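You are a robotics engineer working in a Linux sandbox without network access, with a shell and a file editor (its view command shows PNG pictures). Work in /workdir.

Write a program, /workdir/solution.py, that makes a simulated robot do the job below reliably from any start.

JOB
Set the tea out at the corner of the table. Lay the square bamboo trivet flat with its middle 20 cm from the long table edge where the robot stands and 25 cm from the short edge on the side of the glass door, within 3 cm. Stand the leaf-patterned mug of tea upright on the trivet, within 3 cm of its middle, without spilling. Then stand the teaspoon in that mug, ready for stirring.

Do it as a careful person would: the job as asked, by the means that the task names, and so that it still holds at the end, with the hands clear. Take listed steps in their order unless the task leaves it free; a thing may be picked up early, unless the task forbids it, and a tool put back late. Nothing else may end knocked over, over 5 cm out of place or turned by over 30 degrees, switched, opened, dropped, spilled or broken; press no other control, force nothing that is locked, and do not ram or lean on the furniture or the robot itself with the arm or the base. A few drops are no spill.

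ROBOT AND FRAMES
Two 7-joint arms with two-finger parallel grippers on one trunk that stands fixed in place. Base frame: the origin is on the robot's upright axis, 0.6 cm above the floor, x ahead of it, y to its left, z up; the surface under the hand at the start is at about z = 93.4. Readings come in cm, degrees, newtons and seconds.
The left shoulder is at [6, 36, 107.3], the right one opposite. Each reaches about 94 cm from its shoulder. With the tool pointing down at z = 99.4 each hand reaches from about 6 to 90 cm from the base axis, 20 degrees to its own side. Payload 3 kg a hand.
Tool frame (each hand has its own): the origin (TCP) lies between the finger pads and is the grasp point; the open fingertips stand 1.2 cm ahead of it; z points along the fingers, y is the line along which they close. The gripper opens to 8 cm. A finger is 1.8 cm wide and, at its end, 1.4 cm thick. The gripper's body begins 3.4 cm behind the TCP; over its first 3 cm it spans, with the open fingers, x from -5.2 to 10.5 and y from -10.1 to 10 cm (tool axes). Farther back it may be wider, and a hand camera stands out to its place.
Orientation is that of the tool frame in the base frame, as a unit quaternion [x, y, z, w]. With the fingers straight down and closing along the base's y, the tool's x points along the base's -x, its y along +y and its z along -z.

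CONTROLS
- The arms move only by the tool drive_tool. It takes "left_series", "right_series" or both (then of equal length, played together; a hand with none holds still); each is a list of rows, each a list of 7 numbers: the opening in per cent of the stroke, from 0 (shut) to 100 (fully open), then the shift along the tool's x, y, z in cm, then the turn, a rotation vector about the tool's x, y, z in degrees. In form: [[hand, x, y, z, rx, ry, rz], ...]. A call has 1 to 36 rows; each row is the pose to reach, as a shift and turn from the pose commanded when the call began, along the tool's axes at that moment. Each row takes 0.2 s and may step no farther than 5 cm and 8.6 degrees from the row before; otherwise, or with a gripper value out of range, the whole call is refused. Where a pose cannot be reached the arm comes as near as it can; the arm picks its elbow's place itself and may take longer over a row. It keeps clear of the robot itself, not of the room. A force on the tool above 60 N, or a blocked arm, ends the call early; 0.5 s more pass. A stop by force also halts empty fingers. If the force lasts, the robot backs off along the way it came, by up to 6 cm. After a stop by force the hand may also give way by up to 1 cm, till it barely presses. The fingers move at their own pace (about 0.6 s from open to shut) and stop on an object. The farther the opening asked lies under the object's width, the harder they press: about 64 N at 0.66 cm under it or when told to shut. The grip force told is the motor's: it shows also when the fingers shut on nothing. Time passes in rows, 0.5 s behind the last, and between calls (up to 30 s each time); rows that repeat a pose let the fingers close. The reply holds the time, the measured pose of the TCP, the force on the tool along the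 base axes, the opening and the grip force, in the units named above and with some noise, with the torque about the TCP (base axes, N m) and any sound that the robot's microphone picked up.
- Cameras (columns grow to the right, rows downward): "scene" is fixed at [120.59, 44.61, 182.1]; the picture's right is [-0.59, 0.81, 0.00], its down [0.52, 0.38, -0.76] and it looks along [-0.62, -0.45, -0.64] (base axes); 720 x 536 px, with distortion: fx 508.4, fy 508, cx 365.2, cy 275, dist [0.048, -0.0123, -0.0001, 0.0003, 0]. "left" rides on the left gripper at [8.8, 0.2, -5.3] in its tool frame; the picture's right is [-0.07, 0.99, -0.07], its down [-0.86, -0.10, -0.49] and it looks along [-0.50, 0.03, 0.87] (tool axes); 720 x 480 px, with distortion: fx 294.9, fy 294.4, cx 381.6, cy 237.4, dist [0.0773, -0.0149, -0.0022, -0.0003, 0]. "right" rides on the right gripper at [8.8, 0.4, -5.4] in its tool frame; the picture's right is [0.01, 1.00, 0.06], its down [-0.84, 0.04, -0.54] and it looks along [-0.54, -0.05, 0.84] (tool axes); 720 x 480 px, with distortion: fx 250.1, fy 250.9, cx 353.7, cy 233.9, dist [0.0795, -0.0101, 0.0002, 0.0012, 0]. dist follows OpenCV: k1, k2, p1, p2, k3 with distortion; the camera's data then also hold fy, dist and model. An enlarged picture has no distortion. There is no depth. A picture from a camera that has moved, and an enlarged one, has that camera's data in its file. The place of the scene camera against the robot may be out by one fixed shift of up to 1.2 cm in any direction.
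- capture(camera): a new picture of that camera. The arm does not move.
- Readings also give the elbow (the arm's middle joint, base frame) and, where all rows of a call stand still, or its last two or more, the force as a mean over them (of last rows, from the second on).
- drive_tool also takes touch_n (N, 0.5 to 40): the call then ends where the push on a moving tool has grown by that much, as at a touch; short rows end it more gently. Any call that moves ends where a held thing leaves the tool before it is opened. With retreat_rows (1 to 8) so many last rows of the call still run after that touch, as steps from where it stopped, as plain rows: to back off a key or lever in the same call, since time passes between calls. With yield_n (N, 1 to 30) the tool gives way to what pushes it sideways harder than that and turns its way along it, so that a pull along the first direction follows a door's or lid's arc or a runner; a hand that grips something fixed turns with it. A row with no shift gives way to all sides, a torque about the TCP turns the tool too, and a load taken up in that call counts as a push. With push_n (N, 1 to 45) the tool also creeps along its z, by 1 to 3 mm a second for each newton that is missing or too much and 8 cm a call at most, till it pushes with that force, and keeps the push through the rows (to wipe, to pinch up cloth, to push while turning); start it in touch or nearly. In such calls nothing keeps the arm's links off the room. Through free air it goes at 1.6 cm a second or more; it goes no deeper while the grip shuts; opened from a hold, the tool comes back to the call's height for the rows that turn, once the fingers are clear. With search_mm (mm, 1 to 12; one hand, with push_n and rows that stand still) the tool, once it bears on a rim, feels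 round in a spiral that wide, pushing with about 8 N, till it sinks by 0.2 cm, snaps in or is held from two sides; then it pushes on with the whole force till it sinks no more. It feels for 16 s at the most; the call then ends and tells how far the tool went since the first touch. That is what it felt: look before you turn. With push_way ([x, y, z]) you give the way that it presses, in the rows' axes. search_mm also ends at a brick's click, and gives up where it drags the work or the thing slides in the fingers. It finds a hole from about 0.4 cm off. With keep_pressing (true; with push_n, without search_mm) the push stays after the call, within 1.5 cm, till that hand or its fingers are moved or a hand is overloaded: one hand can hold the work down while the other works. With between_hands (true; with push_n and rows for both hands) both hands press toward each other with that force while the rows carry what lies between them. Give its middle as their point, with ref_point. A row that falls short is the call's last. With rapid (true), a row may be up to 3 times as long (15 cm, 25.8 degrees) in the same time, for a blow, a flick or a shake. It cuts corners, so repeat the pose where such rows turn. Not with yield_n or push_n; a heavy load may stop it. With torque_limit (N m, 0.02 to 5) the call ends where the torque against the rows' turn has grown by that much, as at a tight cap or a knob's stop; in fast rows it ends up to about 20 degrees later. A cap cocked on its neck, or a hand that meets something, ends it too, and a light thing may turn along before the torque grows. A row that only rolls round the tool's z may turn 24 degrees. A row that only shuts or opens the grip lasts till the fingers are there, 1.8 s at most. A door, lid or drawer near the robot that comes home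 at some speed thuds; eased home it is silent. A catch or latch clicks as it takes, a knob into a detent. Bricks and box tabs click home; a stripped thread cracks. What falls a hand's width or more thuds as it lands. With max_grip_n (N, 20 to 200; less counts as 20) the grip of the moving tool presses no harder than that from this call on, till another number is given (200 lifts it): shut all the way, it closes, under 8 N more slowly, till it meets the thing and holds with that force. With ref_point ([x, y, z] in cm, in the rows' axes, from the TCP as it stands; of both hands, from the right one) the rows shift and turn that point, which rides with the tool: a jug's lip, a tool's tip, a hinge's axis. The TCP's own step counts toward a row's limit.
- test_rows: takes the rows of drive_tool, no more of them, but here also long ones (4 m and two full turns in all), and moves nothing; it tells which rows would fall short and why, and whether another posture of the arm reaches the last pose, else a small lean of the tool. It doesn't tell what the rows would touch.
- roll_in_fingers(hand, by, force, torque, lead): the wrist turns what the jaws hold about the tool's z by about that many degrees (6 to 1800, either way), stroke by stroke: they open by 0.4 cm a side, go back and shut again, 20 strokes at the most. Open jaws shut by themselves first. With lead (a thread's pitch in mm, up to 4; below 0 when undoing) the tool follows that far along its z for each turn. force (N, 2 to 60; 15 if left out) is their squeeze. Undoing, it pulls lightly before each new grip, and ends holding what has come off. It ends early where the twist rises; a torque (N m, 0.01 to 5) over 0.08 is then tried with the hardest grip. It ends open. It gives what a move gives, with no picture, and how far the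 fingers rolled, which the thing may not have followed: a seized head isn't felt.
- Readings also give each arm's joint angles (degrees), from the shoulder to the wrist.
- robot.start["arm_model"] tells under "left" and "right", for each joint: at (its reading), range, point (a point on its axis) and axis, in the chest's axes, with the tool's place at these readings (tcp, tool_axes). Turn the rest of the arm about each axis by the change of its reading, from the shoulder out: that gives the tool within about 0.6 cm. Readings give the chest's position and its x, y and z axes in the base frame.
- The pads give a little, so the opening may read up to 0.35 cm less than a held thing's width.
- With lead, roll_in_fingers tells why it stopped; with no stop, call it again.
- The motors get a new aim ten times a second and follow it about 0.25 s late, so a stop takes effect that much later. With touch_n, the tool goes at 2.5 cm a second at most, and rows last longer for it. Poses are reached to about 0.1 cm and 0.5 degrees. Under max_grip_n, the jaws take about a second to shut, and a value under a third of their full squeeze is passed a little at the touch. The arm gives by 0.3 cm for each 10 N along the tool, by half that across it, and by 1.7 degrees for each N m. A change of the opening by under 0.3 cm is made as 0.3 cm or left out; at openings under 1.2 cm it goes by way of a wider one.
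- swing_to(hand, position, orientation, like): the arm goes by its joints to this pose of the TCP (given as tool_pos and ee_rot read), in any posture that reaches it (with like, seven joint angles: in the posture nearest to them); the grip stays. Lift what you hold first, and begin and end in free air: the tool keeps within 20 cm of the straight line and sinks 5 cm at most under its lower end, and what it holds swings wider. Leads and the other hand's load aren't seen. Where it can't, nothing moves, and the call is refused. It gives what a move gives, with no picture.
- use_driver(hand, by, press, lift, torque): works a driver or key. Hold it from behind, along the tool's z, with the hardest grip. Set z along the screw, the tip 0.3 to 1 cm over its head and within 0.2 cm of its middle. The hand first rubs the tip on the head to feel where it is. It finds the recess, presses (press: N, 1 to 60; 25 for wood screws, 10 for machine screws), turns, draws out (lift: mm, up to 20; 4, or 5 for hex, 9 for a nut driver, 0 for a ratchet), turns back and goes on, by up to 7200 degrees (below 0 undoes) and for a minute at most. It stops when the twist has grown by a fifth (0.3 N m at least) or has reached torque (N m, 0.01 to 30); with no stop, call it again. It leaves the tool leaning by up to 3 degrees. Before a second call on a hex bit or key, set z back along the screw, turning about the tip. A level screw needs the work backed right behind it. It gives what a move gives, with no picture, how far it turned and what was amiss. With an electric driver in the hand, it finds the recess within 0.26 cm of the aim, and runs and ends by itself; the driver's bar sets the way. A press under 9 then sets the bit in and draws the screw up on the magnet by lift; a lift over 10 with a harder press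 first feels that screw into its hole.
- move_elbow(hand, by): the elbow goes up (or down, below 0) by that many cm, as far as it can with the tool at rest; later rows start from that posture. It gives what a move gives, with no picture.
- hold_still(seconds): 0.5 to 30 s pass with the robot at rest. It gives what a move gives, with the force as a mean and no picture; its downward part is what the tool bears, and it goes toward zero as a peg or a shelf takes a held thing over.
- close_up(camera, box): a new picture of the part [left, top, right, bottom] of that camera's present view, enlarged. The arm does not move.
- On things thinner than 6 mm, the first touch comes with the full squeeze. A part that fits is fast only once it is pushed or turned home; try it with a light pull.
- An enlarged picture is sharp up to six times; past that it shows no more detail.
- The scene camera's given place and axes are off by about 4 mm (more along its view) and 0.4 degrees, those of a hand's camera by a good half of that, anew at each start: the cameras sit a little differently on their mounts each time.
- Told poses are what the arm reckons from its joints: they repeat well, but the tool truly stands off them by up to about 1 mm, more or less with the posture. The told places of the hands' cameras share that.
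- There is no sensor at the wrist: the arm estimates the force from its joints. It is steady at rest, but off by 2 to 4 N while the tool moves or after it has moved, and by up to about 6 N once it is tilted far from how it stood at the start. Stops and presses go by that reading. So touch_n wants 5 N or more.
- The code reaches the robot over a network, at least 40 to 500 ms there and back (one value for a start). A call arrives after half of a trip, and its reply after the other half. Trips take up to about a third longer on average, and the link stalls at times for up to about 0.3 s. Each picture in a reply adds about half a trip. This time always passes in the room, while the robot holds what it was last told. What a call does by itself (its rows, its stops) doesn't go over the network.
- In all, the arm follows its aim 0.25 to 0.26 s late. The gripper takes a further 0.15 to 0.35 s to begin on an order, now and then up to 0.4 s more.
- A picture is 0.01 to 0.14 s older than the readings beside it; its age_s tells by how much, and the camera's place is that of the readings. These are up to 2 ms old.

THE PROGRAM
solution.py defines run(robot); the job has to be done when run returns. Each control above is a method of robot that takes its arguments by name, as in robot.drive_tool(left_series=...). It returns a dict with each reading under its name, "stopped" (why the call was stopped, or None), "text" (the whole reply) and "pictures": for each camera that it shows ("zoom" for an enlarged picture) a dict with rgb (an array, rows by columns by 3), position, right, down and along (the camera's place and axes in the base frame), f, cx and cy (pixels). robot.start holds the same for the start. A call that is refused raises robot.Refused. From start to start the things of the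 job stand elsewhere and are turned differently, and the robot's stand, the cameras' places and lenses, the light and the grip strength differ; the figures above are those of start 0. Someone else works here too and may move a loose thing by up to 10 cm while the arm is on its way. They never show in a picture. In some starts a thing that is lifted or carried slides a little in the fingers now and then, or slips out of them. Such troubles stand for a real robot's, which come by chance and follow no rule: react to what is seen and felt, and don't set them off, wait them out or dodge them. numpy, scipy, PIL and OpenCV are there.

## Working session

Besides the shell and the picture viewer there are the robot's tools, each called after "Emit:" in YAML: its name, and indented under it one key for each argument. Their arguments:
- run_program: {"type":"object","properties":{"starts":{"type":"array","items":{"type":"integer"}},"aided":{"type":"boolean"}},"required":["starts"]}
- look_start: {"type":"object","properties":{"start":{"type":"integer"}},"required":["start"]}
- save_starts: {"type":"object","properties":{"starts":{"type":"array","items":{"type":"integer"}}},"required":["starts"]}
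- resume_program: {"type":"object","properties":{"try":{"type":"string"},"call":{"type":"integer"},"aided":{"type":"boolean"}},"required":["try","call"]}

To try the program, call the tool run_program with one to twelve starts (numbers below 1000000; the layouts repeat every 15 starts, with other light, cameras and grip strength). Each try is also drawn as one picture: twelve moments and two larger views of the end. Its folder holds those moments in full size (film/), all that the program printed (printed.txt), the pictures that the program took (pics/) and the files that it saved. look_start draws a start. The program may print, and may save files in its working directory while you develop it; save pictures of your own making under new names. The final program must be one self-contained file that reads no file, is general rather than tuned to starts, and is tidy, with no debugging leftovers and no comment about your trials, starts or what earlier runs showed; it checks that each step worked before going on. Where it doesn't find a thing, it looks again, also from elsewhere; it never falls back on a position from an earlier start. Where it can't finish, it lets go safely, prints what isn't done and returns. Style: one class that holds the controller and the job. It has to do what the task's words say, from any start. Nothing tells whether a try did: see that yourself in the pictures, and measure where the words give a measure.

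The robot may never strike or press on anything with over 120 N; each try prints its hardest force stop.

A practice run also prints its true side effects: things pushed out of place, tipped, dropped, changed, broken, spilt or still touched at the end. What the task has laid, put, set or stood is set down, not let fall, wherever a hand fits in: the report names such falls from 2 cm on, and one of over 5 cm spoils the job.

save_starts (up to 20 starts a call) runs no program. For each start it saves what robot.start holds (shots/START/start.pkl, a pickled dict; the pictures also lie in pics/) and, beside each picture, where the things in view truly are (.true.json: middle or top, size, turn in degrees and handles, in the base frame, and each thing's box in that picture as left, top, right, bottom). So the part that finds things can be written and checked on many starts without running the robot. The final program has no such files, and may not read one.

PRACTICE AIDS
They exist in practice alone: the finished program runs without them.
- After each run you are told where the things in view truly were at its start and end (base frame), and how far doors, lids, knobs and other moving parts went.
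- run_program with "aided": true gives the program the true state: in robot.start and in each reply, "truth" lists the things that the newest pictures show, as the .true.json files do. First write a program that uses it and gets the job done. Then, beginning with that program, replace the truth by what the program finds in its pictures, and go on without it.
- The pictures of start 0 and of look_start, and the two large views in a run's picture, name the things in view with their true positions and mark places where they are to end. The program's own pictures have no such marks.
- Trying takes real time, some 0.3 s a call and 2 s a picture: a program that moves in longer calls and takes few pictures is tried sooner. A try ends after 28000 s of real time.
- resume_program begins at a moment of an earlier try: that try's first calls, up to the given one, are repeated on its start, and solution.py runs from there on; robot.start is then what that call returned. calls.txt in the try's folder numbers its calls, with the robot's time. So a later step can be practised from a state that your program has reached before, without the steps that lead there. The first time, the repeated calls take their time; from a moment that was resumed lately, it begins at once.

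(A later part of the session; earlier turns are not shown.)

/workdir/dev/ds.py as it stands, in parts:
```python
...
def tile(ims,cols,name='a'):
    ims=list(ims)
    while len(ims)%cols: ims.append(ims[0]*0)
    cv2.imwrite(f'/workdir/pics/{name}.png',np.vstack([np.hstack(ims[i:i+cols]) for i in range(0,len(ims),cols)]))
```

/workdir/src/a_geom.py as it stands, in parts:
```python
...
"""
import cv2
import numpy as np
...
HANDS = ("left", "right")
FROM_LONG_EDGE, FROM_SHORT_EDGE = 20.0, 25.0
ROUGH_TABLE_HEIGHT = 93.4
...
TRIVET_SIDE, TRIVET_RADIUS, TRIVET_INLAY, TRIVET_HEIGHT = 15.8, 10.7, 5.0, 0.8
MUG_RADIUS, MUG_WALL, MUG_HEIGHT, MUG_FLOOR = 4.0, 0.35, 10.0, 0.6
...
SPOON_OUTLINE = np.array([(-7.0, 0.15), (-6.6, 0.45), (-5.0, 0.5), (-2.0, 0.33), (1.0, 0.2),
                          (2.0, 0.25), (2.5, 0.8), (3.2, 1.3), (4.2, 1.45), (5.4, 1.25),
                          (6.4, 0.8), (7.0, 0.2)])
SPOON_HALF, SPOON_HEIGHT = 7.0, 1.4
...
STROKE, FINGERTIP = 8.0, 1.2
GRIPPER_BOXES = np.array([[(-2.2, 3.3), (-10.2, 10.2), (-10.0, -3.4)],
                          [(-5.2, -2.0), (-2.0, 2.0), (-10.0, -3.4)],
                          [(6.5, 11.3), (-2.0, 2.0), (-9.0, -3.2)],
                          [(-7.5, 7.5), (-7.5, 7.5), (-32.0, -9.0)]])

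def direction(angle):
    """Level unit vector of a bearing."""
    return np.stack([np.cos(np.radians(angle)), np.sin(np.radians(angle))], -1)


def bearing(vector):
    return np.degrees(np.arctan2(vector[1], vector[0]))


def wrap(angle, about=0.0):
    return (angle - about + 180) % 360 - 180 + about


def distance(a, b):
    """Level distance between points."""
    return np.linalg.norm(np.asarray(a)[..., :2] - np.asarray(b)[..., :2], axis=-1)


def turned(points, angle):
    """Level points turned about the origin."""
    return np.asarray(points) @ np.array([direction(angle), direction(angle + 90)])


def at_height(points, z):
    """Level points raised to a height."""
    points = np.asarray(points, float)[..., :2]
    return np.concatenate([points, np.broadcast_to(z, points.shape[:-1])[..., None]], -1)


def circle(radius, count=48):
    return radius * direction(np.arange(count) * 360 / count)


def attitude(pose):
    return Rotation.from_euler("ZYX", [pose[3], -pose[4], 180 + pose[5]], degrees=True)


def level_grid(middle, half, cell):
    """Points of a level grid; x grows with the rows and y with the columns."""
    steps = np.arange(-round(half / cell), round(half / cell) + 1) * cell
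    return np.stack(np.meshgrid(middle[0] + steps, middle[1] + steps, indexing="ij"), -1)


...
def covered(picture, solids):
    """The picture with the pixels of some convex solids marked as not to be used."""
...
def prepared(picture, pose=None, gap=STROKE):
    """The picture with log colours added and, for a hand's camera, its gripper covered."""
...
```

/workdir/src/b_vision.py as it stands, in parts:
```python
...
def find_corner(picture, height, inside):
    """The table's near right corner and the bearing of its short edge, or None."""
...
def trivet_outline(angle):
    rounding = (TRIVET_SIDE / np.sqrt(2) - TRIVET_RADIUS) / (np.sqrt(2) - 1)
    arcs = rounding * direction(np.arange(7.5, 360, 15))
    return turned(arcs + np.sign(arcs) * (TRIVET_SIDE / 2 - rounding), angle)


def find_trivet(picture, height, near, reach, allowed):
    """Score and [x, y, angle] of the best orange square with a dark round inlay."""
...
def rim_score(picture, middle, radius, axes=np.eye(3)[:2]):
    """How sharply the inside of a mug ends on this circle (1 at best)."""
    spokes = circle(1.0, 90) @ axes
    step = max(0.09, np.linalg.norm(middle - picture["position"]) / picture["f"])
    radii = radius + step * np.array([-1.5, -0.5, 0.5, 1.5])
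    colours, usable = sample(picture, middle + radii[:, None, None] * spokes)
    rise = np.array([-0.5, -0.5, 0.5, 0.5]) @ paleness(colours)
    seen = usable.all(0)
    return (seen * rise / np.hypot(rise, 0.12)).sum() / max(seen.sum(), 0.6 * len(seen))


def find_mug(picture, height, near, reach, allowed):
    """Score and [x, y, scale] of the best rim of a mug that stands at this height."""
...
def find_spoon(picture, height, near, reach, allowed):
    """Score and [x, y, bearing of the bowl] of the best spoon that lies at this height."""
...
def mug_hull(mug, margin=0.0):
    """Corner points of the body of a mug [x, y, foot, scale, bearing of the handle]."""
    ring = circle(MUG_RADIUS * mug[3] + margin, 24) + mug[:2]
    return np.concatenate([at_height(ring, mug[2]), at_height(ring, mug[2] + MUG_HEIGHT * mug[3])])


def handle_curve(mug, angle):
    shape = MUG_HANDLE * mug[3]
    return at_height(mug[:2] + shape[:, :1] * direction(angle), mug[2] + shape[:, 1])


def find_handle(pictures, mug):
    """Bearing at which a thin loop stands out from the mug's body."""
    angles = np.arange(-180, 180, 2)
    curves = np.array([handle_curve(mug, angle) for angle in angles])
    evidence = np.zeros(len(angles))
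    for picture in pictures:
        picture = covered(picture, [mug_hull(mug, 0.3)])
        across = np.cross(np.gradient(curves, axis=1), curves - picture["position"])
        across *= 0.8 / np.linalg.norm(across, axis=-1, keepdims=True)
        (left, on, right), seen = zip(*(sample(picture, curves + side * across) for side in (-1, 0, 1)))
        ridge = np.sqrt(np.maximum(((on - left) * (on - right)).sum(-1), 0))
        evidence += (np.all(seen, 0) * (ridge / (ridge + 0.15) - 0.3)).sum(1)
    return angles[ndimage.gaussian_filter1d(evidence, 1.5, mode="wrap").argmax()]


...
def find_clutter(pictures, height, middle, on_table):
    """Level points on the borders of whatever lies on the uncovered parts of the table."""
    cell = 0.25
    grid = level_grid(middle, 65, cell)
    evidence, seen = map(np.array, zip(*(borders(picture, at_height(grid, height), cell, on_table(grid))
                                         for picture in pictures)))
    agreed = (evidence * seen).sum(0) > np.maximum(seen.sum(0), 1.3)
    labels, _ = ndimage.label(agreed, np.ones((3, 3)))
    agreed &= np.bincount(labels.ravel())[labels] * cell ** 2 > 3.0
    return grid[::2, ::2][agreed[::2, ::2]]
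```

View /workdir/pics/a.png

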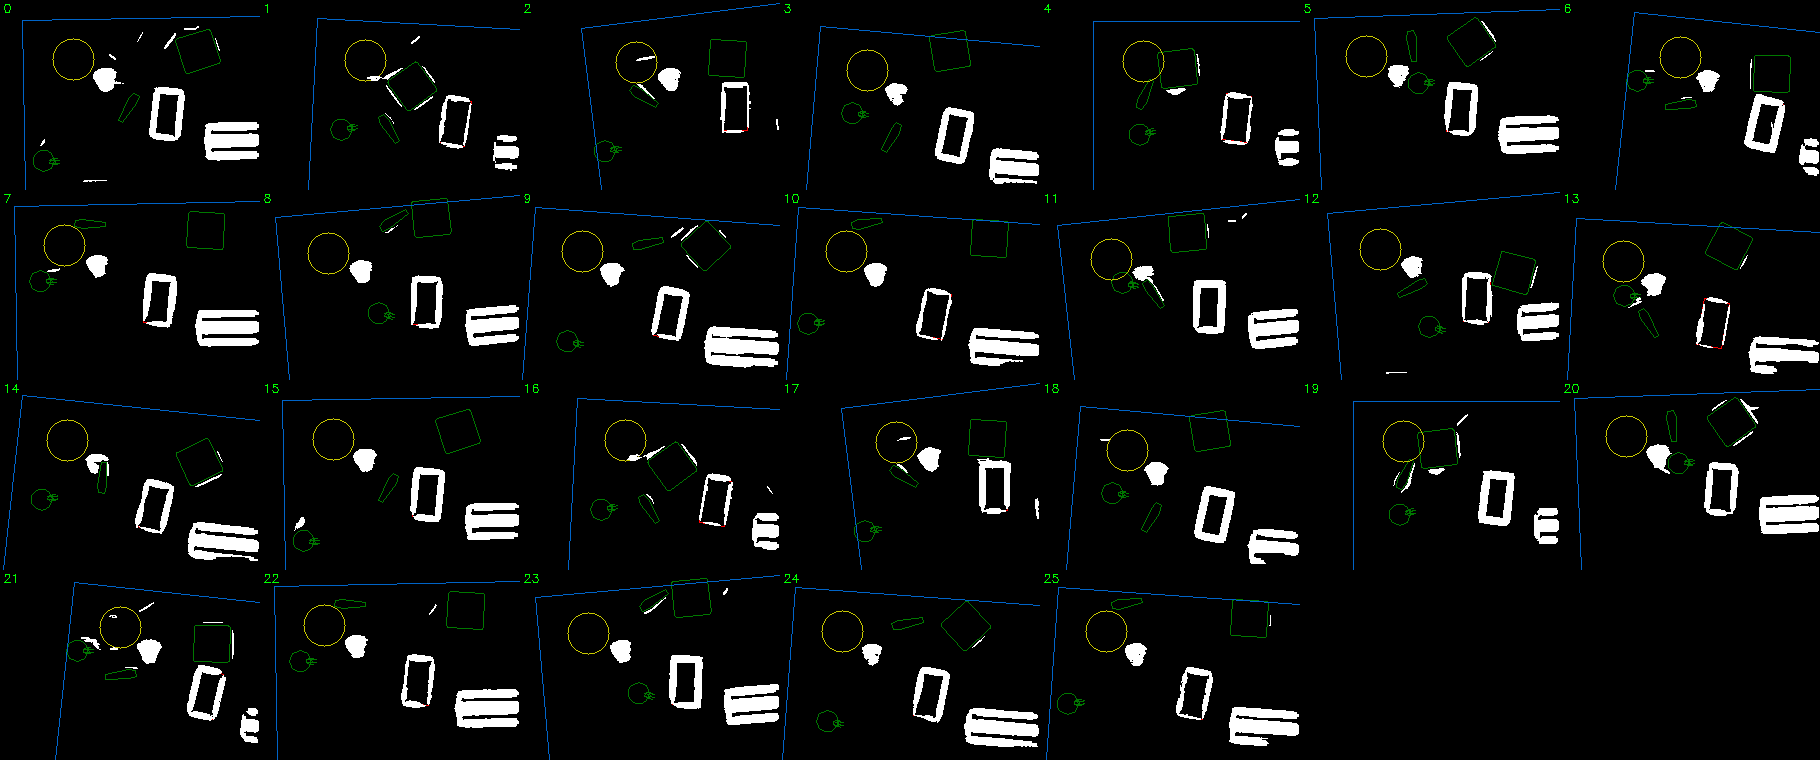

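```bash
cd /workdir; python3 - <<'E'
s=open('/workdir/src/b_vision.py').read()
s=s.replace('''    labels, _ = ndimage.label(agreed, np.ones((3, 3)))
    agreed &= np.bincount(labels.ravel())[labels] * cell ** 2 > 3.0
    return grid[::2, ::2][agreed[::2, ::2]]
''','''    labels, count = ndimage.label(agreed, np.ones((3, 3)))
    patches = (grid[labels == label] for label in range(1, count + 1))
    things = [patch[::3] for patch in patches if len(patch) * cell ** 2 > 18]
    return np.concatenate([np.empty((0, 2)), *things])
''')
open('/workdir/src/b_vision.py','w').write(s)
s=open('/workdir/src/a_geom.py').read()
s=s.replace('''

def direction(''','''
# The arms: shoulders, lengths from the wrist on, and the heading, against the way that the arm
# points, at which the last joint is in the middle of its range.
SHOULDER = {"left": np.array([6.0, 36.0, 107.3]), "right": np.array([6.0, -36.0, 107.3])}
TOOL_LENGTH, WRIST_OFFSET = 20.7, 8.8
MIDDLE_HEADING = {"left": 135.0, "right": 225.0}
CAMERA_MOUNT = np.array([8.8, 0.0, -5.3])

# Poses of the left hand, mirrored for the right: out of the way, and for looking over the table.
PARKED = (36, 48, 128, 180, 10, 0)
OVERVIEWS = [[(56, 25, 131, 180, -3, 0), (40, 28, 137, 180, 20, 0)],
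             [(60, 42, 129, 180, -8, 0), (38, 46, 138, 180, 22, 0)],
             [(62, 16, 127, 180, -5, 0), (42, 16, 134, 180, 25, 0)]]

ROW_TIME = 0.2
TRAVEL_HEIGHT = 20.0
TOUCH_FORCE = 7.0
RIM_DEPTH = 1.9  # the fingertips stay above the tea
CARRY_HEIGHT = 1.7
SPOON_GRIP, SPOON_GRIP_PITCH, SPOON_STEEPNESS = -5.3, 35.0, 75.0
SURE = {"trivet": 0.6, "mug": 0.6, "spoon": 0.45}  # least scores of a sighting


def direction(''',1)
open('/workdir/src/a_geom.py','w').write(s)
E
cat > src/c_plan.py <<'E'
def handle_hull(mug, margin=0.0):
    curve = handle_curve(mug, mug[4])
    return np.concatenate([curve + offset for offset in (0.4 + margin) * np.r_[np.eye(3), -np.eye(3)]])


def mug_surface(mug):
    """Points all over a mug."""
    ring = circle(MUG_RADIUS * mug[3], 24) + mug[:2]
    wall = [at_height(ring, mug[2] + z) for z in np.linspace(0, MUG_HEIGHT * mug[3], 8)]
    return np.concatenate([*wall, handle_hull(mug)])


def spoon_outline(spoon, margin=0.0):
    side = SPOON_OUTLINE * [1 + margin / SPOON_HALF, 1] + [0, margin]
    return turned(np.r_[side, side[::-1] * [1, -1]], spoon[2]) + spoon[:2]


def clearance(points, obstacle, square=None):
    """Level distances of points from an obstacle; with an angle, in the measure of a square so turned."""
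    if square is None:
        return cKDTree(obstacle[:, :2]).query(points[..., :2])[0]
    return cKDTree(turned(obstacle[:, :2], -square)).query(turned(points, -square), p=np.inf)[0]


def tool_pose(hand, place, z, heading, pitch):
    """A pose with its heading taken on the turn that the hand's last joint has."""
    middle = MIDDLE_HEADING[hand] + bearing(place[:2] - SHOULDER[hand][:2])
    return np.array([place[0], place[1], z, wrap(heading, middle), pitch, 0.0])


def own_side(hand, pose):
    return np.array(pose, float) * [1, np.sign(SHOULDER[hand][1]), 1, 1, 1, 1]


def raised(pose, by):
    return pose + [0, 0, by, 0, 0, 0]


def in_reach(hand, pose, spare=0.0):
    """Whether the arm is neither stretched, folded up nor twisted to its stop at this pose."""
    fingers = attitude(pose).apply([0, 0, 1])
    arm = pose[:3] - TOOL_LENGTH * fingers - SHOULDER[hand]
    span = np.hypot(arm @ fingers, np.linalg.norm(np.cross(arm, fingers)) - WRIST_OFFSET)
    twist = abs(pose[3] - MIDDLE_HEADING[hand] - bearing(arm))
    return 25 + spare < span < 69 - spare and twist < 150 - 4 * spare and arm[0] > 8 + spare


def gripper_gap(pose, points):
    """Distance of the gripper's body from the nearest of some points."""
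    local = attitude(pose).inv().apply(points - pose[:3])[:, None]
    outside = np.maximum(GRIPPER_BOXES[..., 0] - local, local - GRIPPER_BOXES[..., 1])
    return np.linalg.norm(np.maximum(outside, 0), axis=-1).min()


def tip_drop(pitch):
    """How far the lowest corner of a fingertip lies under the tool's origin."""
    return np.abs(direction(pitch)) @ [FINGERTIP, 0.9]


def nearest_hands(place):
    return sorted(HANDS, key=lambda hand: distance(place, SHOULDER[hand]))


def view_pose(hand, target, span, lowest):
    """A pose from which the hand's camera sees a point as steeply as the arm allows, or None."""
    sight = CAMERA_MOUNT + span * np.array([-0.34, 0.0, 0.94])
    for pitch in (20, 30, 10, 40, 0, -10, -20, -30, -40):
        pose = tool_pose(hand, target, target[2], bearing(SHOULDER[hand] - target), pitch)
        pose[:3] -= attitude(pose).apply(sight)
        pose[2] = max(pose[2], lowest)
        if in_reach(hand, pose, 1.0):
            return pose
    return None


def interpolate(marks, path, places):
    return np.stack([np.interp(places, marks, column) for column in np.asarray(path).T], -1)


def subdivide(path, shift, turn=np.inf):
    """A path of points or poses with its steps cut down to these sizes."""
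    result = [path[0]]
    for a, b in zip(path, path[1:]):
        steps = max(np.linalg.norm((b - a)[:3]) / shift, np.linalg.norm((b - a)[3:]) / turn)
        result += list(np.linspace(a, b, int(np.ceil(steps)) + 1)[1:])
    return np.array(result)


def timed(path, speed, turn_speed):
    """The poses, row by row, of the calls that follow a path; each call starts and ends gently."""
    steps = np.diff(path, axis=0)
    rows = np.maximum(np.linalg.norm(steps[:, :3], axis=1) / speed,
                      np.linalg.norm(steps[:, 3:], axis=1) / turn_speed) / ROW_TIME
    marks = np.r_[0, np.cumsum(rows + 1e-6)]
    cuts = np.linspace(0, marks[-1], int(marks[-1] / 22) + 2)
    for begin, end in zip(cuts, cuts[1:]):
        count = np.arange(int(end - begin) + 3) + 1
        pace = np.minimum(np.minimum(count, count[::-1]) / 3, 1)
        yield interpolate(marks, path, begin + (end - begin) * np.cumsum(pace) / pace.sum())


def cheapest_route(start, goal, cost_at):
    """Level points, at most 1 cm apart, of the way with the least summed cost."""
    grid = level_grid((start + goal) / 2, distance(start, goal) / 2 + 25, 1.0)
    cost, size = cost_at(grid).ravel(), len(grid)
    index = np.arange(size * size).reshape(size, size)[2:-2, 2:-2].ravel()
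    moves = [(0, 1), (1, 0), (1, 1), (1, -1), (1, 2), (2, 1), (1, -2), (2, -1)]
    ends = [index + i * size + j for i, j in moves]
    weights = [np.hypot(*move) * (cost[index] + cost[end]) for move, end in zip(moves, ends)]
    graph = sparse.csr_matrix((np.ravel(weights), (np.tile(index, len(moves)), np.ravel(ends))),
                              shape=(size * size, size * size))
    first, last = distance(grid, start).argmin(), distance(grid, goal).argmin()
    following = dijkstra(graph, directed=False, indices=last, return_predecessors=True)[1]
    cells = [first]
    while following[cells[-1]] >= 0:
        cells.append(following[cells[-1]])
    route = np.vstack([start, grid.reshape(-1, 2)[cells[1:-1]], goal]).astype(np.float32)
    return subdivide(cv2.approxPolyDP(route, 0.7, False)[:, 0].astype(float), 1.0)


E
cat > src/d_job.py <<'E'
class TeaSetter:
    """Drives the two arms and does the job."""

    def __init__(self, robot):
        self.robot = robot
        self.state = robot.start
        self.aim = {hand: self.measured(hand) for hand in HANDS}
        self.opening = dict.fromkeys(HANDS, STROKE)
        self.table = ROUGH_TABLE_HEIGHT
        self.corner = None  # x, y, bearing of the short edge
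        self.trivet = None  # x, y, angle
        self.mug = None  # x, y, height of the foot, scale, bearing of the handle
        self.spoon = None  # x, y, bearing of the bowl
        self.clutter = np.empty((0, 2))

    # Moving

    def measured(self, hand):
        heading, pitch, roll = Rotation.from_quat(self.state[f"{hand}_ee_rot"]).as_euler("ZYX", degrees=True)
        place = np.array(self.state[f"{hand}_tool_pos"], float)
        return tool_pose(hand, place, place[2], heading, -pitch) + [0, 0, 0, 0, 0, wrap(roll - 180)]

    def gap(self, hand):
        return self.state[f"{hand}_finger_gap"]

    def series(self, hand, poses):
        """Poses as the rows of a call."""
        back = attitude(self.aim[hand]).inv()
        rows, turn = [], np.zeros(3)
        for pose in poses:
            short = (back * attitude(pose)).as_rotvec(degrees=True)
            long = short * (1 - 360 / max(np.linalg.norm(short), 1e-6))
            turn = short if np.linalg.norm(short - turn) <= np.linalg.norm(long - turn) else long
            shift = back.apply(pose[:3] - self.aim[hand][:3])
            rows.append([100 * self.opening[hand] / STROKE, *shift.tolist(), *turn.tolist()])
        return {f"{hand}_series": rows}

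    def drive(self, hand, poses, **options):
        """One call; true unless it was stopped."""
        self.state = self.robot.drive_tool(**self.series(hand, poses), **options)
        error = self.measured(hand) - poses[-1]
        error[3] = wrap(error[3])
        astray = self.state["stopped"] or np.abs(error[:3]).max() > 0.35 or np.abs(error[3:]).max() > 1.2
        self.aim[hand] = poses[-1] + error * (1.0 if astray else 0.4)
        return not self.state["stopped"]

    def move(self, hand, *poses, speed=22.0, turn_speed=36.0, **options):
        """Go through poses in straight lines; true unless something stopped the hand."""
        calls = timed(np.array([self.aim[hand], *poses]), speed, turn_speed)
        for call in calls:
            lead_in = subdivide([self.aim[hand], call[0]], 4.0, 7.0)[1:-1]
            if not self.drive(hand, np.r_[lead_in, call], **options):
                return False
        return True

    def set_fingers(self, hand, opening):
        self.opening[hand] = opening
        self.drive(hand, [self.aim[hand]] * 3)

    def feel(self, hand, pose):
        """Go gently toward a pose; true if the hand met something on the way."""
        for _ in range(4):
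            before = self.aim[hand]
            if self.move(hand, pose, speed=1.8, touch_n=TOUCH_FORCE):
                return False
            if np.linalg.norm((self.aim[hand] - before)[:3]) < 0.2:
                break
        return True

    def spares_mug(self, poses, margin=1.5):
        surface = mug_surface(self.mug)
        return all(gripper_gap(pose, surface) > margin for pose in poses)

    def arch(self, hand, pose):
        """The way to a pose over everything on the table."""
        ends = (self.aim[hand], pose)
        return [raised(end, max(0, self.table + TRAVEL_HEIGHT - end[2])) for end in ends] + [pose]

    def park(self, hand):
        pose = own_side(hand, PARKED)
        if np.abs(self.aim[hand] - pose).max() > 2:
            self.move(hand, *self.arch(hand, pose))

    def make_room(self, hand):
        self.park(HANDS[1 - HANDS.index(hand)])

    def travel(self, hand, pose, opening):
        """Bring an empty hand to a pose; true if it got there."""
        self.make_room(hand)
        self.opening[hand] = opening
        self.move(hand, *self.arch(hand, pose))
        return np.abs(self.aim[hand] - pose).max() < 2

    def can_follow(self, hand, poses):
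        """Ask the robot whether the hand can go to the first pose and on through the others."""
        self.make_room(hand)
        path = subdivide([self.aim[hand], self.arch(hand, poses[0])[0], *poses], 100.0, 60.0)[1:]
        return "fall short" not in self.robot.test_rows(**self.series(hand, path))["text"]

    # Looking

    def picture(self, camera):
        picture = self.robot.capture(camera=camera)["pictures"][camera]
        if camera not in HANDS:
            return prepared(picture)
        return prepared(picture, self.measured(camera), self.gap(camera))

    def inland(self, points):
        """How far points lie inside the table's two edges."""
        return turned(points[..., :2] - self.corner[:2], -self.corner[2]).min(-1)

    def on_table(self, points):
        """Which points are on the table and about within reach."""
        away = np.minimum(*(distance(points, SHOULDER[hand]) for hand in HANDS))
        return (self.inland(points) > 1.0) & (away < 102)

    def goal(self):
        return self.corner[:2] + turned([FROM_LONG_EDGE, FROM_SHORT_EDGE], self.corner[2])

    def without(self, picture, *things):
        """The picture with some of the job's things covered."""
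        solids = []
        if "trivet" in things:
            solids.append(at_height(trivet_outline(self.trivet[2]) * 1.2 + self.trivet[:2], self.table))
        if "mug" in things:
            solids += [mug_hull(self.mug, 1.2), handle_hull(self.mug, 1.2)]
        if "spoon" in things:
            solids.append(at_height(spoon_outline(self.spoon, 1.3), self.table))
        return covered(picture, solids)

    def spot_trivet(self, pictures, near, reach):
        """Each spot method notes the best sighting near a place and tells whether there was one."""
        found = [find_trivet(picture, self.table, near, reach, self.on_table) for picture in pictures]
        score, trivet = max(found, key=lambda item: item[0])
        if score > SURE["trivet"]:
            self.trivet = trivet
        return score > SURE["trivet"]

    def spot_mug(self, pictures, near, reach):
        foot = self.table + TRIVET_HEIGHT * (reach < 20 and distance(near, self.trivet) < TRIVET_SIDE / 2)
        found = [find_mug(picture, foot, near, reach, self.on_table) for picture in pictures]
        score, (x, y, scale) = max(found, key=lambda item: item[0])
        if score > SURE["mug"]:
            self.mug = np.array([x, y, foot, scale, 0.0])
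            self.mug[4] = find_handle(pictures, self.mug)
        return score > SURE["mug"]

    def spot_spoon(self, pictures, near, reach):
        found = [find_spoon(self.without(picture, "trivet", "mug"), self.table, near, reach, self.on_table)
                 for picture in pictures]
        score, spoon = max(found, key=lambda item: item[0])
        if score > SURE["spoon"]:
            self.spoon = spoon
        return score > SURE["spoon"]

    def overview(self, poses):
        """Pictures of both hands' cameras from each of some high poses."""
        pictures = []
        for hand in sorted(HANDS, key=lambda hand: own_side(hand, self.aim[hand])[1]):
            self.opening[hand] = STROKE
            for pose in poses:
                self.move(hand, *self.arch(hand, own_side(hand, pose)))
                pictures.append(self.picture(hand))
        return pictures

    def spot_corner(self, pictures, inside):
        found = [(find_corner(picture, self.table, inside), picture) for picture in pictures]
        found = [(distance(corner, picture["position"]), corner) for corner, picture in found
                 if corner is not None]
        if found:
            self.corner = min(found, key=lambda item: item[0])[1]
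        return bool(found)

    def survey(self):
        """Find the table and all that is on it, from further viewpoints if need be."""
        pictures = []
        for poses in OVERVIEWS:
            pictures += self.overview(poses)
            if (self.spot_corner(pictures, (50, 0)) and self.spot_trivet(pictures, (55, 0), 65)
                    and self.spot_mug(pictures, (55, 0), 65) and self.spot_spoon(pictures, (55, 0), 65)):
                break
        else:
            raise RuntimeError("the table's corner, the trivet, the mug and the spoon were not all found")
        bare = [self.without(picture, "trivet", "mug", "spoon") for picture in pictures]
        self.clutter = find_clutter(bare, self.table, (55, 0), self.on_table)
        self.touch_table()
        self.spot_corner(pictures, (50, 0))

    def touch_table(self):
        """Take the table's height with the fingertips at a bare place."""
        places = level_grid(self.goal(), 20, 2.0).reshape(-1, 2)
        room = np.min([self.inland(places), clearance(places, self.clutter) + 6, distance(places, self.mug) - 14,
                       distance(places, self.trivet) - 8, distance(places, self.spoon) - 4], axis=0)
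        for place in places[np.argsort(-room)[:40]]:
            hand = nearest_hands(place)[0]
            pose = tool_pose(hand, place, self.table + FINGERTIP, 180, 0)
            if in_reach(hand, pose, 2.0) and self.travel(hand, raised(pose, 4), 1.0):
                if self.feel(hand, raised(pose, -4)):
                    self.table = self.aim[hand][2] - FINGERTIP
                    self.move(hand, raised(pose, 5))
                    return
        raise RuntimeError("the table's top was not felt")

    def inspect(self, thing, height, span):
        """Look at a thing from close by; if it is not there, search the table for it."""
        spot = getattr(self, f"spot_{thing}")
        searches = iter(OVERVIEWS)
        for _ in range(6):
            target = at_height(getattr(self, thing), self.table + height)
            views = [(hand, view_pose(hand, target, span, self.table + TRAVEL_HEIGHT))
                     for hand in nearest_hands(target)]
            for hand, pose in views:
                if pose is not None and self.travel(hand, pose, STROKE):
                    picture = self.picture(hand)
                    if spot([picture], target, 14):
                        break
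            else:
                if not any(spot(self.overview(poses) + [self.picture("scene")], (55, 0), 65) for poses in searches):
                    break
                continue
            if distance(getattr(self, thing), target) < 4:
                return picture
        raise RuntimeError(f"the {thing} was not found")

    def still_there(self, thing, hand):
        """A last look before the hand comes down; true if the thing has kept its place."""
        before = getattr(self, thing)
        seen = getattr(self, f"spot_{thing}")([self.picture(hand)], before, 12)
        return seen and distance(getattr(self, thing), before) < 1.5

    # The trivet

    def trivet_route(self, mind_spoon):
        def cost_at(points):
            obstacles = [(self.clutter, 1.5, 2.0), (mug_surface(self.mug), 5.0, 5.0)]
            if mind_spoon:
                obstacles.append((spoon_outline(self.spoon), 3.5, 0.3))
            cost = 1 + np.maximum(10 - self.inland(points), 0) ** 3
            for obstacle, margin, weight in obstacles:
                free = clearance(points, obstacle, self.trivet[2]) - TRIVET_SIDE / 2
                cost += weight * np.maximum(margin - free, 0) ** 2
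            return cost

        return cheapest_route(self.trivet[:2], self.goal(), cost_at)

    def sweeps(self, route, obstacle):
        return clearance(route, obstacle, self.trivet[2]).min() < TRIVET_SIDE / 2 + 1.5

    def plan_slide(self, route):
        """The hand and the poses that take the trivet farthest along its route."""
        options = []
        for hand in HANDS:
            for pitch, swing in [(0, 0), (0, 45), (0, -45), (0, 90), (0, -90), (25, 0), (-15, 0)]:
                heading = bearing(SHOULDER[hand][:2] - route[0]) + swing
                first = tool_pose(hand, route[0], self.table + TRIVET_HEIGHT + tip_drop(pitch), heading, pitch)
                poses = list(takewhile(lambda pose: in_reach(hand, pose, 1.0) and self.spares_mug([pose]),
                                       (np.r_[place, first[2:]] for place in route)))
                if len(poses) >= min(len(route), 5):
                    options.append((len(poses) * (0.1 if pitch else 1), hand, poses))
        for _, hand, poses in sorted(options, key=lambda option: -option[0]):
            if self.can_follow(hand, [raised(poses[0], 12), *poses[::8], poses[-1]]):
                return hand, np.array(poses)
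        raise RuntimeError("no hand can get at the trivet")

    def slide_trivet(self, route, force):
        """Press on the trivet with open fingers and draw it along."""
        hand, poses = self.plan_slide(route)
        if not (self.travel(hand, raised(poses[0], 14), STROKE) and self.still_there("trivet", hand)):
            return
        self.move(hand, raised(poses[0], 2))
        if self.feel(hand, raised(poses[0], -0.6)) and abs(self.aim[hand][2] - poses[0, 2]) < 0.5:
            poses[:, 2] = self.aim[hand][2]
            down = attitude(poses[0]).inv().apply([0, 0, -1]).tolist()
            self.drive(hand, [self.aim[hand]] * 3, push_n=force, push_way=down)
            self.move(hand, *poses, speed=8.0, push_n=force, push_way=down)
            self.trivet[:2] += self.aim[hand][:2] - poses[0, :2]
        self.move(hand, raised(self.aim[hand], 4), speed=8.0)

    def lay_trivet(self):
        force = 12.0
        for _ in range(12):
            self.inspect("trivet", TRIVET_HEIGHT, 28)
            if distance(self.trivet, self.goal()) < 1.0:
                return
            route = self.trivet_route(mind_spoon=True)
            if self.sweeps(route, mug_surface(self.mug)):
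                self.shift_mug(route)
            elif self.sweeps(route, spoon_outline(self.spoon)):
                self.inspect("spoon", 0, 27)
                self.shift_spoon(self.trivet_route(mind_spoon=False))
                self.inspect("spoon", 0, 27)
            else:
                self.slide_trivet(route, force)
        raise RuntimeError("the trivet did not get to its place")

    # The mug

    def rim_grip(self, hand, heading, side, pitch):
        """The pose that pinches the mug's wall at the left or right of a heading."""
        scale = self.mug[3]
        place = self.mug[:2] + (MUG_RADIUS - MUG_WALL / 2) * scale * direction(heading + 90 * side)
        z = self.mug[2] + MUG_HEIGHT * scale - RIM_DEPTH + tip_drop(pitch)
        return tool_pose(hand, place, z, heading, pitch)

    def mug_route(self, target):
        def cost_at(points):
            return (1 + 0.2 * np.maximum(12 - self.inland(points), 0) ** 2
                    + np.maximum(MUG_RADIUS + 4 - clearance(points, spoon_outline(self.spoon)), 0) ** 2)

        return cheapest_route(self.mug[:2], target, cost_at)

    def carrying(self, grip, route, turn):
        """Poses that take the mug along a route, upright and low, while it turns evenly."""
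        height = grip[2] - self.mug[2] + self.table + CARRY_HEIGHT
        angles = np.linspace(0, turn, len(route))
        return np.array([[*(place + turned(grip[:2] - self.mug[:2], angle)), height, grip[3] + angle, *grip[4:]]
                         for place, angle in zip(route, angles)])

    def plan_carry(self, route):
        """The plainest grip on the rim, and the turn on the way, with which a hand gets through."""
        options = product(nearest_hands(route[len(route) // 2]), range(-90, 91, 15), (1, -1),
                          (0, -10, -20, -30, -40, 15), (0, 30, -30, 60, -60, 90, -90))
        for hand, swing, side, pitch, turn in sorted(options, key=lambda o: abs(o[1]) + 6 * abs(o[3]) + abs(o[4])):
            heading = bearing(SHOULDER[hand][:2] - self.mug[:2]) + swing
            if abs(wrap(heading + 90 * side - self.mug[4])) < 50:
                continue
            grip = self.rim_grip(hand, heading, side, pitch)
            if not (in_reach(hand, raised(grip, 8)) and self.spares_mug([grip], 0.8)):
                continue
            poses = self.carrying(grip, route, turn)
            poses = [raised(grip, 8), grip, *poses[::8], poses[-1]]
            if all(in_reach(hand, pose) for pose in poses) and self.can_follow(hand, poses):
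                return hand, (heading, side, pitch), turn
        raise RuntimeError("no hand can get at the mug")

    def carry_mug(self, target):
        """Take the mug by its rim toward a place and set it down."""
        route = self.mug_route(target)
        hand, hold, turn = self.plan_carry(route)
        if not (self.travel(hand, raised(self.rim_grip(hand, *hold), 8), 3.0) and self.still_there("mug", hand)):
            return
        grip = self.rim_grip(hand, *hold)
        self.move(hand, raised(grip, RIM_DEPTH + 1))
        if not self.feel(hand, grip):
            self.set_fingers(hand, 0.0)
            if 0.2 < self.gap(hand) < 1.0:
                poses = self.carrying(grip, self.mug_route(target), turn)
                if self.move(hand, poses[0], speed=3.0):
                    self.picture(hand)
                    for leg in np.array_split(poses, len(poses) // 15 + 1):
                        ok = self.move(hand, *leg, speed=8.0, turn_speed=20.0)
                        self.picture(hand)
                        if not ok:
                            break
                if self.gap(hand) > 0.2:
                    self.feel(hand, raised(self.aim[hand], -CARRY_HEIGHT - 0.5))
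                now = self.aim[hand]
                self.mug[:2] = now[:2] + turned(self.mug[:2] - grip[:2], now[3] - grip[3])
            self.set_fingers(hand, 2.4)
        self.move(hand, raised(self.aim[hand], 6), speed=8.0)

    def shift_mug(self, lane):
        """Stand the mug beside the trivet's way."""
        self.inspect("mug", MUG_HEIGHT, 20)
        places = level_grid(self.mug, 30, 2.0).reshape(-1, 2)
        free = ((self.inland(places) > 8) & (clearance(places, lane) > TRIVET_RADIUS + 12)
                & (clearance(places, self.clutter) > 7) & (distance(places, self.spoon) > 14))
        if not free.any():
            raise RuntimeError("there is no room to stand the mug aside")
        self.carry_mug(min(places[free], key=lambda place: distance(place, self.mug)))
        self.inspect("mug", MUG_HEIGHT, 20)

    def stand_mug(self):
        for _ in range(8):
            self.inspect("mug", MUG_HEIGHT, 20)
            if distance(self.mug, self.trivet) < 1.5:
                return
            self.carry_mug(self.trivet[:2])
        raise RuntimeError("the mug did not get onto the trivet")

    # The spoon

    def spoon_grip(self, hand, spoon, along, twist, pitch):
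        """The pose that pinches a lying spoon's handle by its edges."""
        place = spoon[:2] + along * direction(spoon[2])
        return tool_pose(hand, place, self.table + 0.15 + tip_drop(pitch), spoon[2] + twist, pitch)

    def can_stoop(self, hand, pose, spare=0.0):
        """Whether a hand can come straight down to a pose beside the mug."""
        return (in_reach(hand, pose, spare) and in_reach(hand, raised(pose, 9), spare)
                and self.spares_mug([pose, raised(pose, 4), raised(pose, 8)], 1.5 + spare / 2))

    def pick_spoon(self, hand, hold):
        """Pinch the spoon and lift it a little; gives the pose of the pinch, or None."""
        angle = self.spoon[2]
        if not (self.travel(hand, raised(self.spoon_grip(hand, self.spoon, *hold), 9), 3.4)
                and self.still_there("spoon", hand) and abs(wrap(self.spoon[2] - angle)) < 12):
            return None
        grip = self.spoon_grip(hand, self.spoon, *hold)
        self.move(hand, raised(grip, 2))
        if self.feel(hand, grip):
            self.move(hand, raised(self.aim[hand], 0.15))
        if self.aim[hand][2] < grip[2] + 0.5:
            self.set_fingers(hand, 0.0)
            grip = self.aim[hand]
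            if 0.25 < self.gap(hand) < 1.4 and self.move(hand, raised(grip, 2), speed=5.0):
                self.picture(hand)
                return grip
        self.let_go(hand)
        return None

    def let_go(self, hand):
        self.set_fingers(hand, 2.6)
        self.move(hand, raised(self.aim[hand], 6), speed=8.0)

    def plan_shift(self, lane):
        """A hand, its hold and a free place from which the spoon can later be taken by its end."""
        goal = self.goal()
        places = level_grid(goal, 50, 3.0).reshape(-1, 2)
        places = places[(self.inland(places) > 13) & (clearance(places, self.clutter) > SPOON_HALF + 2)
                        & (clearance(places, lane) > TRIVET_RADIUS + SPOON_HALF + 4)
                        & (clearance(places, np.linspace(self.mug[:2], goal)) > 13) & (distance(places, goal) > 24)]
        spoons = [np.array([*place, self.spoon[2] + turn]) for place in places for turn in range(-180, 180, 20)]
        spoons.sort(key=lambda spoon: distance(spoon, self.spoon) + abs(spoon[2] - self.spoon[2]) / 10)
        handy = (spoon for spoon in spoons if any(
            self.can_stoop(hand, self.spoon_grip(hand, spoon, *END_HOLD), 7.0) for hand in HANDS))
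        spoons = list(islice(handy, 200))
        holds = product((-2.0, 0.0, -4.5), (0, 180, 25, -25, 155, 205), (0, 15, -12, 25, 35))
        for hold in sorted(holds, key=lambda h: abs(h[0] + 2) * 5 + abs(wrap(2 * h[1])) + abs(h[2])):
            for hand in nearest_hands(self.spoon):
                grip = self.spoon_grip(hand, self.spoon, *hold)
                if not self.can_stoop(hand, grip):
                    continue
                straight = (hold[0], 180 * round(hold[1] / 180), hold[2])
                drops = ((spoon, self.spoon_grip(hand, spoon, *straight)) for spoon in spoons)
                for spoon, drop in islice((item for item in drops if self.can_stoop(hand, item[1], 2.0)), 3):
                    if self.can_follow(hand, [raised(grip, 9), grip, drop]):
                        return hand, hold, spoon, drop
        raise RuntimeError("no hand can get at the spoon")

    def shift_spoon(self, lane):
        """Lay the spoon out of the way, turned so that a hand can take it by its end."""
        hand, hold, spoon, drop = self.plan_shift(lane)
        grip = self.pick_spoon(hand, hold)
        if grip is None:
            return
        way = subdivide([raised(grip, 2), raised(drop, 2)], 2.0, 10.0)
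        if not (self.spares_mug(way, 2.0) and distance(way, self.mug).min() > 19):
            way = self.arch(hand, raised(drop, 2))
        if self.move(hand, *way, speed=15.0):
            self.picture(hand)
            self.feel(hand, np.r_[drop[:2], grip[2], drop[3:]])
            self.spoon = spoon
        else:
            self.spoon[:2] = self.aim[hand][:2]
        self.let_go(hand)

    def dipping(self, hand, heading):
        """The poses that take a spoon, held by its end, from over the mug to the mug's floor."""
        pitch = SPOON_GRIP_PITCH - SPOON_STEEPNESS
        held = [SPOON_HALF - SPOON_GRIP, 0.9 - 0.15 - tip_drop(SPOON_GRIP_PITCH)]
        ahead, up = turned(held, -SPOON_STEEPNESS)
        tips = [(0.0, MUG_HEIGHT * self.mug[3] + 2.5), (0.3, 6.0), (1.0, MUG_FLOOR)]
        return [tool_pose(hand, self.mug[:2] + (off - ahead) * direction(heading), self.mug[2] + z - up, heading, pitch)
                for off, z in tips]

    def plan_dip(self):
        """A hand that can take the spoon by its end as it lies, and its heading over the mug, or None."""
        for hand in nearest_hands(self.spoon):
            grip = self.spoon_grip(hand, self.spoon, *END_HOLD)
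            if not (self.can_stoop(hand, grip) and self.can_follow(hand, [raised(grip, 9), grip])):
                continue
            for turn in sorted(range(-180, 180, 15), key=abs):
                poses = self.dipping(hand, grip[3] + turn)
                way = subdivide([raised(grip, 9), raised(grip, 14), *poses], 15.0, 40.0)
                if (all(in_reach(hand, pose, 3.0) for pose in poses) and self.spares_mug(poses)
                        and self.can_follow(hand, way)):
                    return hand, grip[3] + turn
        return None

    def dip_spoon(self, hand, heading):
        grip = self.pick_spoon(hand, END_HOLD)
        if grip is None:
            return False
        over, inside, down = self.dipping(hand, heading)
        if self.move(hand, raised(grip, 14), over, speed=15.0):
            self.picture(hand)
            if not self.feel(hand, inside):
                self.feel(hand, down)
                self.picture(hand)
                self.let_go(hand)
                return True
        self.spoon[:2] = self.aim[hand][:2]
        self.let_go(hand)
        return False

    def stand_spoon(self):
        for _ in range(8):
            self.inspect("spoon", 0, 27)
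            plan = self.plan_dip()
            if plan is None:
                self.shift_spoon(self.trivet[None, :2])
            elif self.dip_spoon(*plan):
                self.inspect("mug", MUG_HEIGHT, 22)
                return
        raise RuntimeError("the spoon did not get into the mug")

    def run(self):
        self.survey()
        self.lay_trivet()
        self.stand_mug()
        self.stand_spoon()
        for hand in HANDS:
            self.park(hand)


def run(robot):
    TeaSetter(robot).run()
E
sed -i 's/^import cv2$/from itertools import islice, product, takewhile\n\nimport cv2/; s/^SURE = /END_HOLD = (SPOON_GRIP, 0, SPOON_GRIP_PITCH)\nSURE = /' src/a_geom.py
cat > dev/logwrap.py <<'E'


# ---- development logging (not part of the final file)
import pickle as _pk, time as _time, traceback as _tb
np.set_printoptions(precision=2, suppress=True, linewidth=200)
_LOG=open('log.txt','w'); _PICS=[]; _J=[None]
def _log(*a): print('%6.1f'%(_J[0].state['clock'] if _J[0] else 0),*a,file=_LOG,flush=True)
def _f(x):
    if isinstance(x,np.ndarray): return str(x) if x.size<9 else 'arr%s'%(x.shape,)
    if isinstance(x,(list,tuple)): return '('+', '.join(_f(y) for y in x[:6])+')'
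    if isinstance(x,dict): return 'pic'
    if isinstance(x,(float,np.floating)): return '%.2f'%x
    return str(x)[:30]
def _truth(r):
    T={}
    for t in r.get('truth') or []:
        if 'centre' not in t or 'yaw' not in t: continue
        c=np.array(t['centre'],float); n=t['name'].split()[-1]
        if n=='mug': c[:2]+=1.72*direction(t['yaw']+2)
        if n in('mug','trivet','teaspoon'): T[n]=np.r_[c,t['yaw'],t['tilt'],t['foot_top_z']]
    return T
class _Robot:
    def __init__(s,r): s.r=r; s.start=r.start; s.Refused=r.Refused; s.n=0
    def __getattr__(s,name):
        def call(**kw):
            r=getattr(s.r,name)(**kw); s.n+=1; j=_J[0]
            if name in('capture','close_up'):
                T=_truth(r); cam=kw['camera']; p=dict(list(r['pictures'].values())[0]); p['rgb']=cv2.imencode('.png',p['rgb'])[1]
                if cam in HANDS: p['tool']=j.measured(cam); p['gap']=j.gap(cam)
                who=[f.name for f in _tb.extract_stack() if f.name in dir(TeaSetter) and f.name not in('run','picture')]
                _PICS.append(dict(cam=cam,p=p,T=T,who=who,table=j.table,tools={h:j.measured(h) for h in HANDS},gaps={h:j.gap(h) for h in HANDS},belief={k:np.copy(getattr(j,k)) for k in('corner','trivet','mug','spoon')}))
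                _log('  #%d PIC%d'%(s.n,len(_PICS)-1),cam,who[-1],' '.join('%s %s'%(k,v.round(1).tolist()) for k,v in T.items()))
            elif name=='test_rows':
                if 'fall short' in r['text']: _log('  #%d test'%s.n,r['text'][:200])
            else:
                h=kw.get('hand') or ('left' if 'left_series' in kw else 'right')
                _log('    #%d'%s.n,name[:5],h[0],r[h+'_tool_pos'],'F',r[h+'_force'],'T',r[h+'_wrist_torque'],'gap',r[h+'_finger_gap'],r[h+'_grasp_force'],[k for k in kw if 'series' not in k] or '',('STOP '+r['stopped'][:110]) if r['stopped'] else '',
                  [l for l in r['text'].split('\n') if not l.startswith(('left_','right_','chest','clock','stopped')) and 'joints allow' not in l] or '')
            return r
        return call
def _wrap(name,f,method):
    def g(*a,**k):
        r=f(*a,**k); _log(name,_f(a[1:]) if method else '','->',_f(r)); return r
    return g
for _n in('find_trivet','find_mug','find_spoon','find_handle','find_corner','find_held_spoon','find_held_mug','spoon_evidence','drift'):
    if _n in globals(): globals()[_n]=_wrap(_n,globals()[_n],False)
for _n in dir(TeaSetter):
    if _n.startswith(('plan_','still_','pick_','dip_','shift_','lay_','stand_','carry_','slide_','touch_','survey','feel','check_')): setattr(TeaSetter,_n,_wrap(_n,getattr(TeaSetter,_n),True))
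def run(robot):
    j=_J[0]=TeaSetter(_Robot(robot))
    try:
        j.run()
    except Exception:
        _log(_tb.format_exc()); print(_tb.format_exc()[-400:])
    _log('table',j.table,'goal',j.goal())
    j.picture('scene')
    _pk.dump(_PICS,open('pics.pkl','wb'))
E
cat > build.sh <<'E'
#!/bin/bash
cd /workdir; cat src/[a-d]_*.py > solution.py
for x in "$@"; do cat dev/$x.py >> solution.py; done
python3 -m py_compile solution.py
E
chmod +x build.sh; ./build.sh logwrap
```

```text
(no output)
```

Emit:
run_program:
  starts: [0,4,5]
  aided: true

```text
start 0: the program crashed; ended at 77 s after 33 calls; force stops 0; side effects: none; picture: runs/007_start0/film.png
truly, at the start (base frame, cm): bamboo trivet middle [37.4, 38.7, 93.8], turned -72.0 degrees; table's near right corner top [35.4, -18.7, 93.4], turned -89.0 degrees; leaf-patterned mug middle [92.3, -36.7, 98.4], turned -95.0 degrees; bamboo trivet top [37.4, 38.7, 94.1], turned -70.0 degrees; teaspoon middle [65.8, 4.0, 94.1], turned 149.0 degrees; leaf mug top [92.2, -38.4, 94.0], turned -95.0 degrees; paper napkin middle [69.0, 23.4, 93.5], its own corners [[58.0, 30.8, 93.6], [56.8, 18.3, 93.5], [79.9, 16.0, 93.4], [81.1, 28.5, 93.4]], 100% lying open
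truly, at the end (base frame, cm): bamboo trivet middle [41.5, -23.3, 93.8], turned -72.0 degrees; table's near right corner top [35.4, -18.7, 93.4], turned -89.0 degrees; leaf-patterned mug middle [92.3, -36.7, 98.4], turned -95.0 degrees; bamboo trivet top [41.5, -23.3, 94.1], turned -70.0 degrees; teaspoon middle [65.8, 4.0, 94.1], turned 149.0 degrees
eturn r
  File "solution.py", line 876, in carry_mug
    hand, hold, turn = self.plan_carry(route)
                       ~~~~~~~~~~~~~~~^^^^^^^
  File "solution.py", line 1098, in g
    r=f(*a,**k); _log(name,_f(a[1:]) if method else '','->',_f(r)); return r
  File "solution.py", line 871, in plan_carry
    raise RuntimeError("no hand can get at the mug")
RuntimeError: no hand can get at the mug

Traceback (most recent call last):
  File "solution.py", line 1111, in run
    j.picture('scene')
    ~~~~~~~~~^^^^^^^^^
  File "solution.py", line 640, in picture
    picture = self.robot.capture(camera=camera)["pictures"][camera]
              ~~~~~~~~~~~~~~~~~~^^^^^^^^^^^^^^^
  File "solution.py", line 1087, in call
    _log('  #%d PIC%d'%(s.n,len(_PICS)-1),cam,who[-1],' '.join('%s %s'%(k,v.round(1).tolist()) for k,v in T.items()))
                                              ~~~^^^^
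IndexError: list index out of range

start 4: the program crashed; ended at 225 s after 123 calls; force stops 0; side effects: none; picture: runs/007_start4/film.png
truly, at the start (base frame, cm): bamboo trivet middle [46.0, 8.6, 94.8], turned -84.0 degrees; table's near right corner top [36.7, -3.5, 94.4], turned -90.0 degrees; leaf-patterned mug middle [78.7, -8.7, 99.4], turned -77.0 degrees; bamboo trivet top [46.0, 8.6, 95.2], turned -82.0 degrees; teaspoon middle [58.9, -7.7, 95.1], turned -24.0 degrees; leaf mug top [79.1, -10.3, 95.0], turned -77.0 degrees; paper napkin middle [70.9, 38.0, 94.5], its own corners [[60.1, 45.6, 94.6], [58.7, 33.2, 94.5], [81.7, 30.5, 94.5], [83.2, 42.9, 94.5]], 100% lying open
truly, at the end (base frame, cm): bamboo trivet middle [42.9, -8.2, 94.8], turned -84.0 degrees; table's near right corner top [36.7, -3.5, 94.4], turned -90.0 degrees; leaf-patterned mug middle [42.7, -6.7, 100.2], turned -77.0 degrees; bamboo trivet top [42.9, -8.2, 95.2], turned -82.0 degrees; teaspoon middle [41.6, -7.2, 102.2], turned -46.0 degrees; leaf mug top [43.1, -8.4, 95.8], turned -77.0 degrees
Traceback (most recent call last):
  File "solution.py", line 1111, in run
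    j.picture('scene')
    ~~~~~~~~~^^^^^^^^^
  File "solution.py", line 640, in picture
    picture = self.robot.capture(camera=camera)["pictures"][camera]
              ~~~~~~~~~~~~~~~~~~^^^^^^^^^^^^^^^
  File "solution.py", line 1087, in call
    _log('  #%d PIC%d'%(s.n,len(_PICS)-1),cam,who[-1],' '.join('%s %s'%(k,v.round(1).tolist()) for k,v in T.items()))
                                              ~~~^^^^
IndexError: list index out of range

start 5: the program crashed; ended at 216 s after 118 calls; force stops 0; side effects: none; picture: runs/007_start5/film.png
truly, at the start (base frame, cm): bamboo trivet middle [32.8, 25.4, 94.0], turned 125.0 degrees; table's near right corner top [33.9, -22.4, 93.6], turned -88.0 degrees; leaf-patterned mug middle [53.3, 0.7, 98.6], turned -86.0 degrees; bamboo trivet top [32.8, 25.4, 94.4], turned 127.0 degrees; teaspoon middle [34.9, -4.0, 94.3], turned -173.0 degrees; paper napkin middle [66.6, 20.3, 93.7], its own corners [[55.5, 27.5, 93.8], [54.5, 15.0, 93.7], [77.7, 13.2, 93.7], [78.7, 25.6, 93.7]], 100% lying open
truly, at the end (base frame, cm): bamboo trivet middle [40.2, -26.9, 94.0], turned 124.0 degrees; table's near right corner top [33.9, -22.4, 93.6], turned -88.0 degrees; leaf-patterned mug middle [39.9, -25.1, 99.4], turned -83.0 degrees; teaspoon middle [39.5, -27.0, 100.8], turned 18.0 degrees
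Traceback (most recent call last):
  File "solution.py", line 1111, in run
    j.picture('scene')
    ~~~~~~~~~^^^^^^^^^
  File "solution.py", line 640, in picture
    picture = self.robot.capture(camera=camera)["pictures"][camera]
              ~~~~~~~~~~~~~~~~~~^^^^^^^^^^^^^^^
  File "solution.py", line 1087, in call
    _log('  #%d PIC%d'%(s.n,len(_PICS)-1),cam,who[-1],' '.join('%s %s'%(k,v.round(1).tolist()) for k,v in T.items()))
                                              ~~~^^^^
IndexError: list index out of range
```

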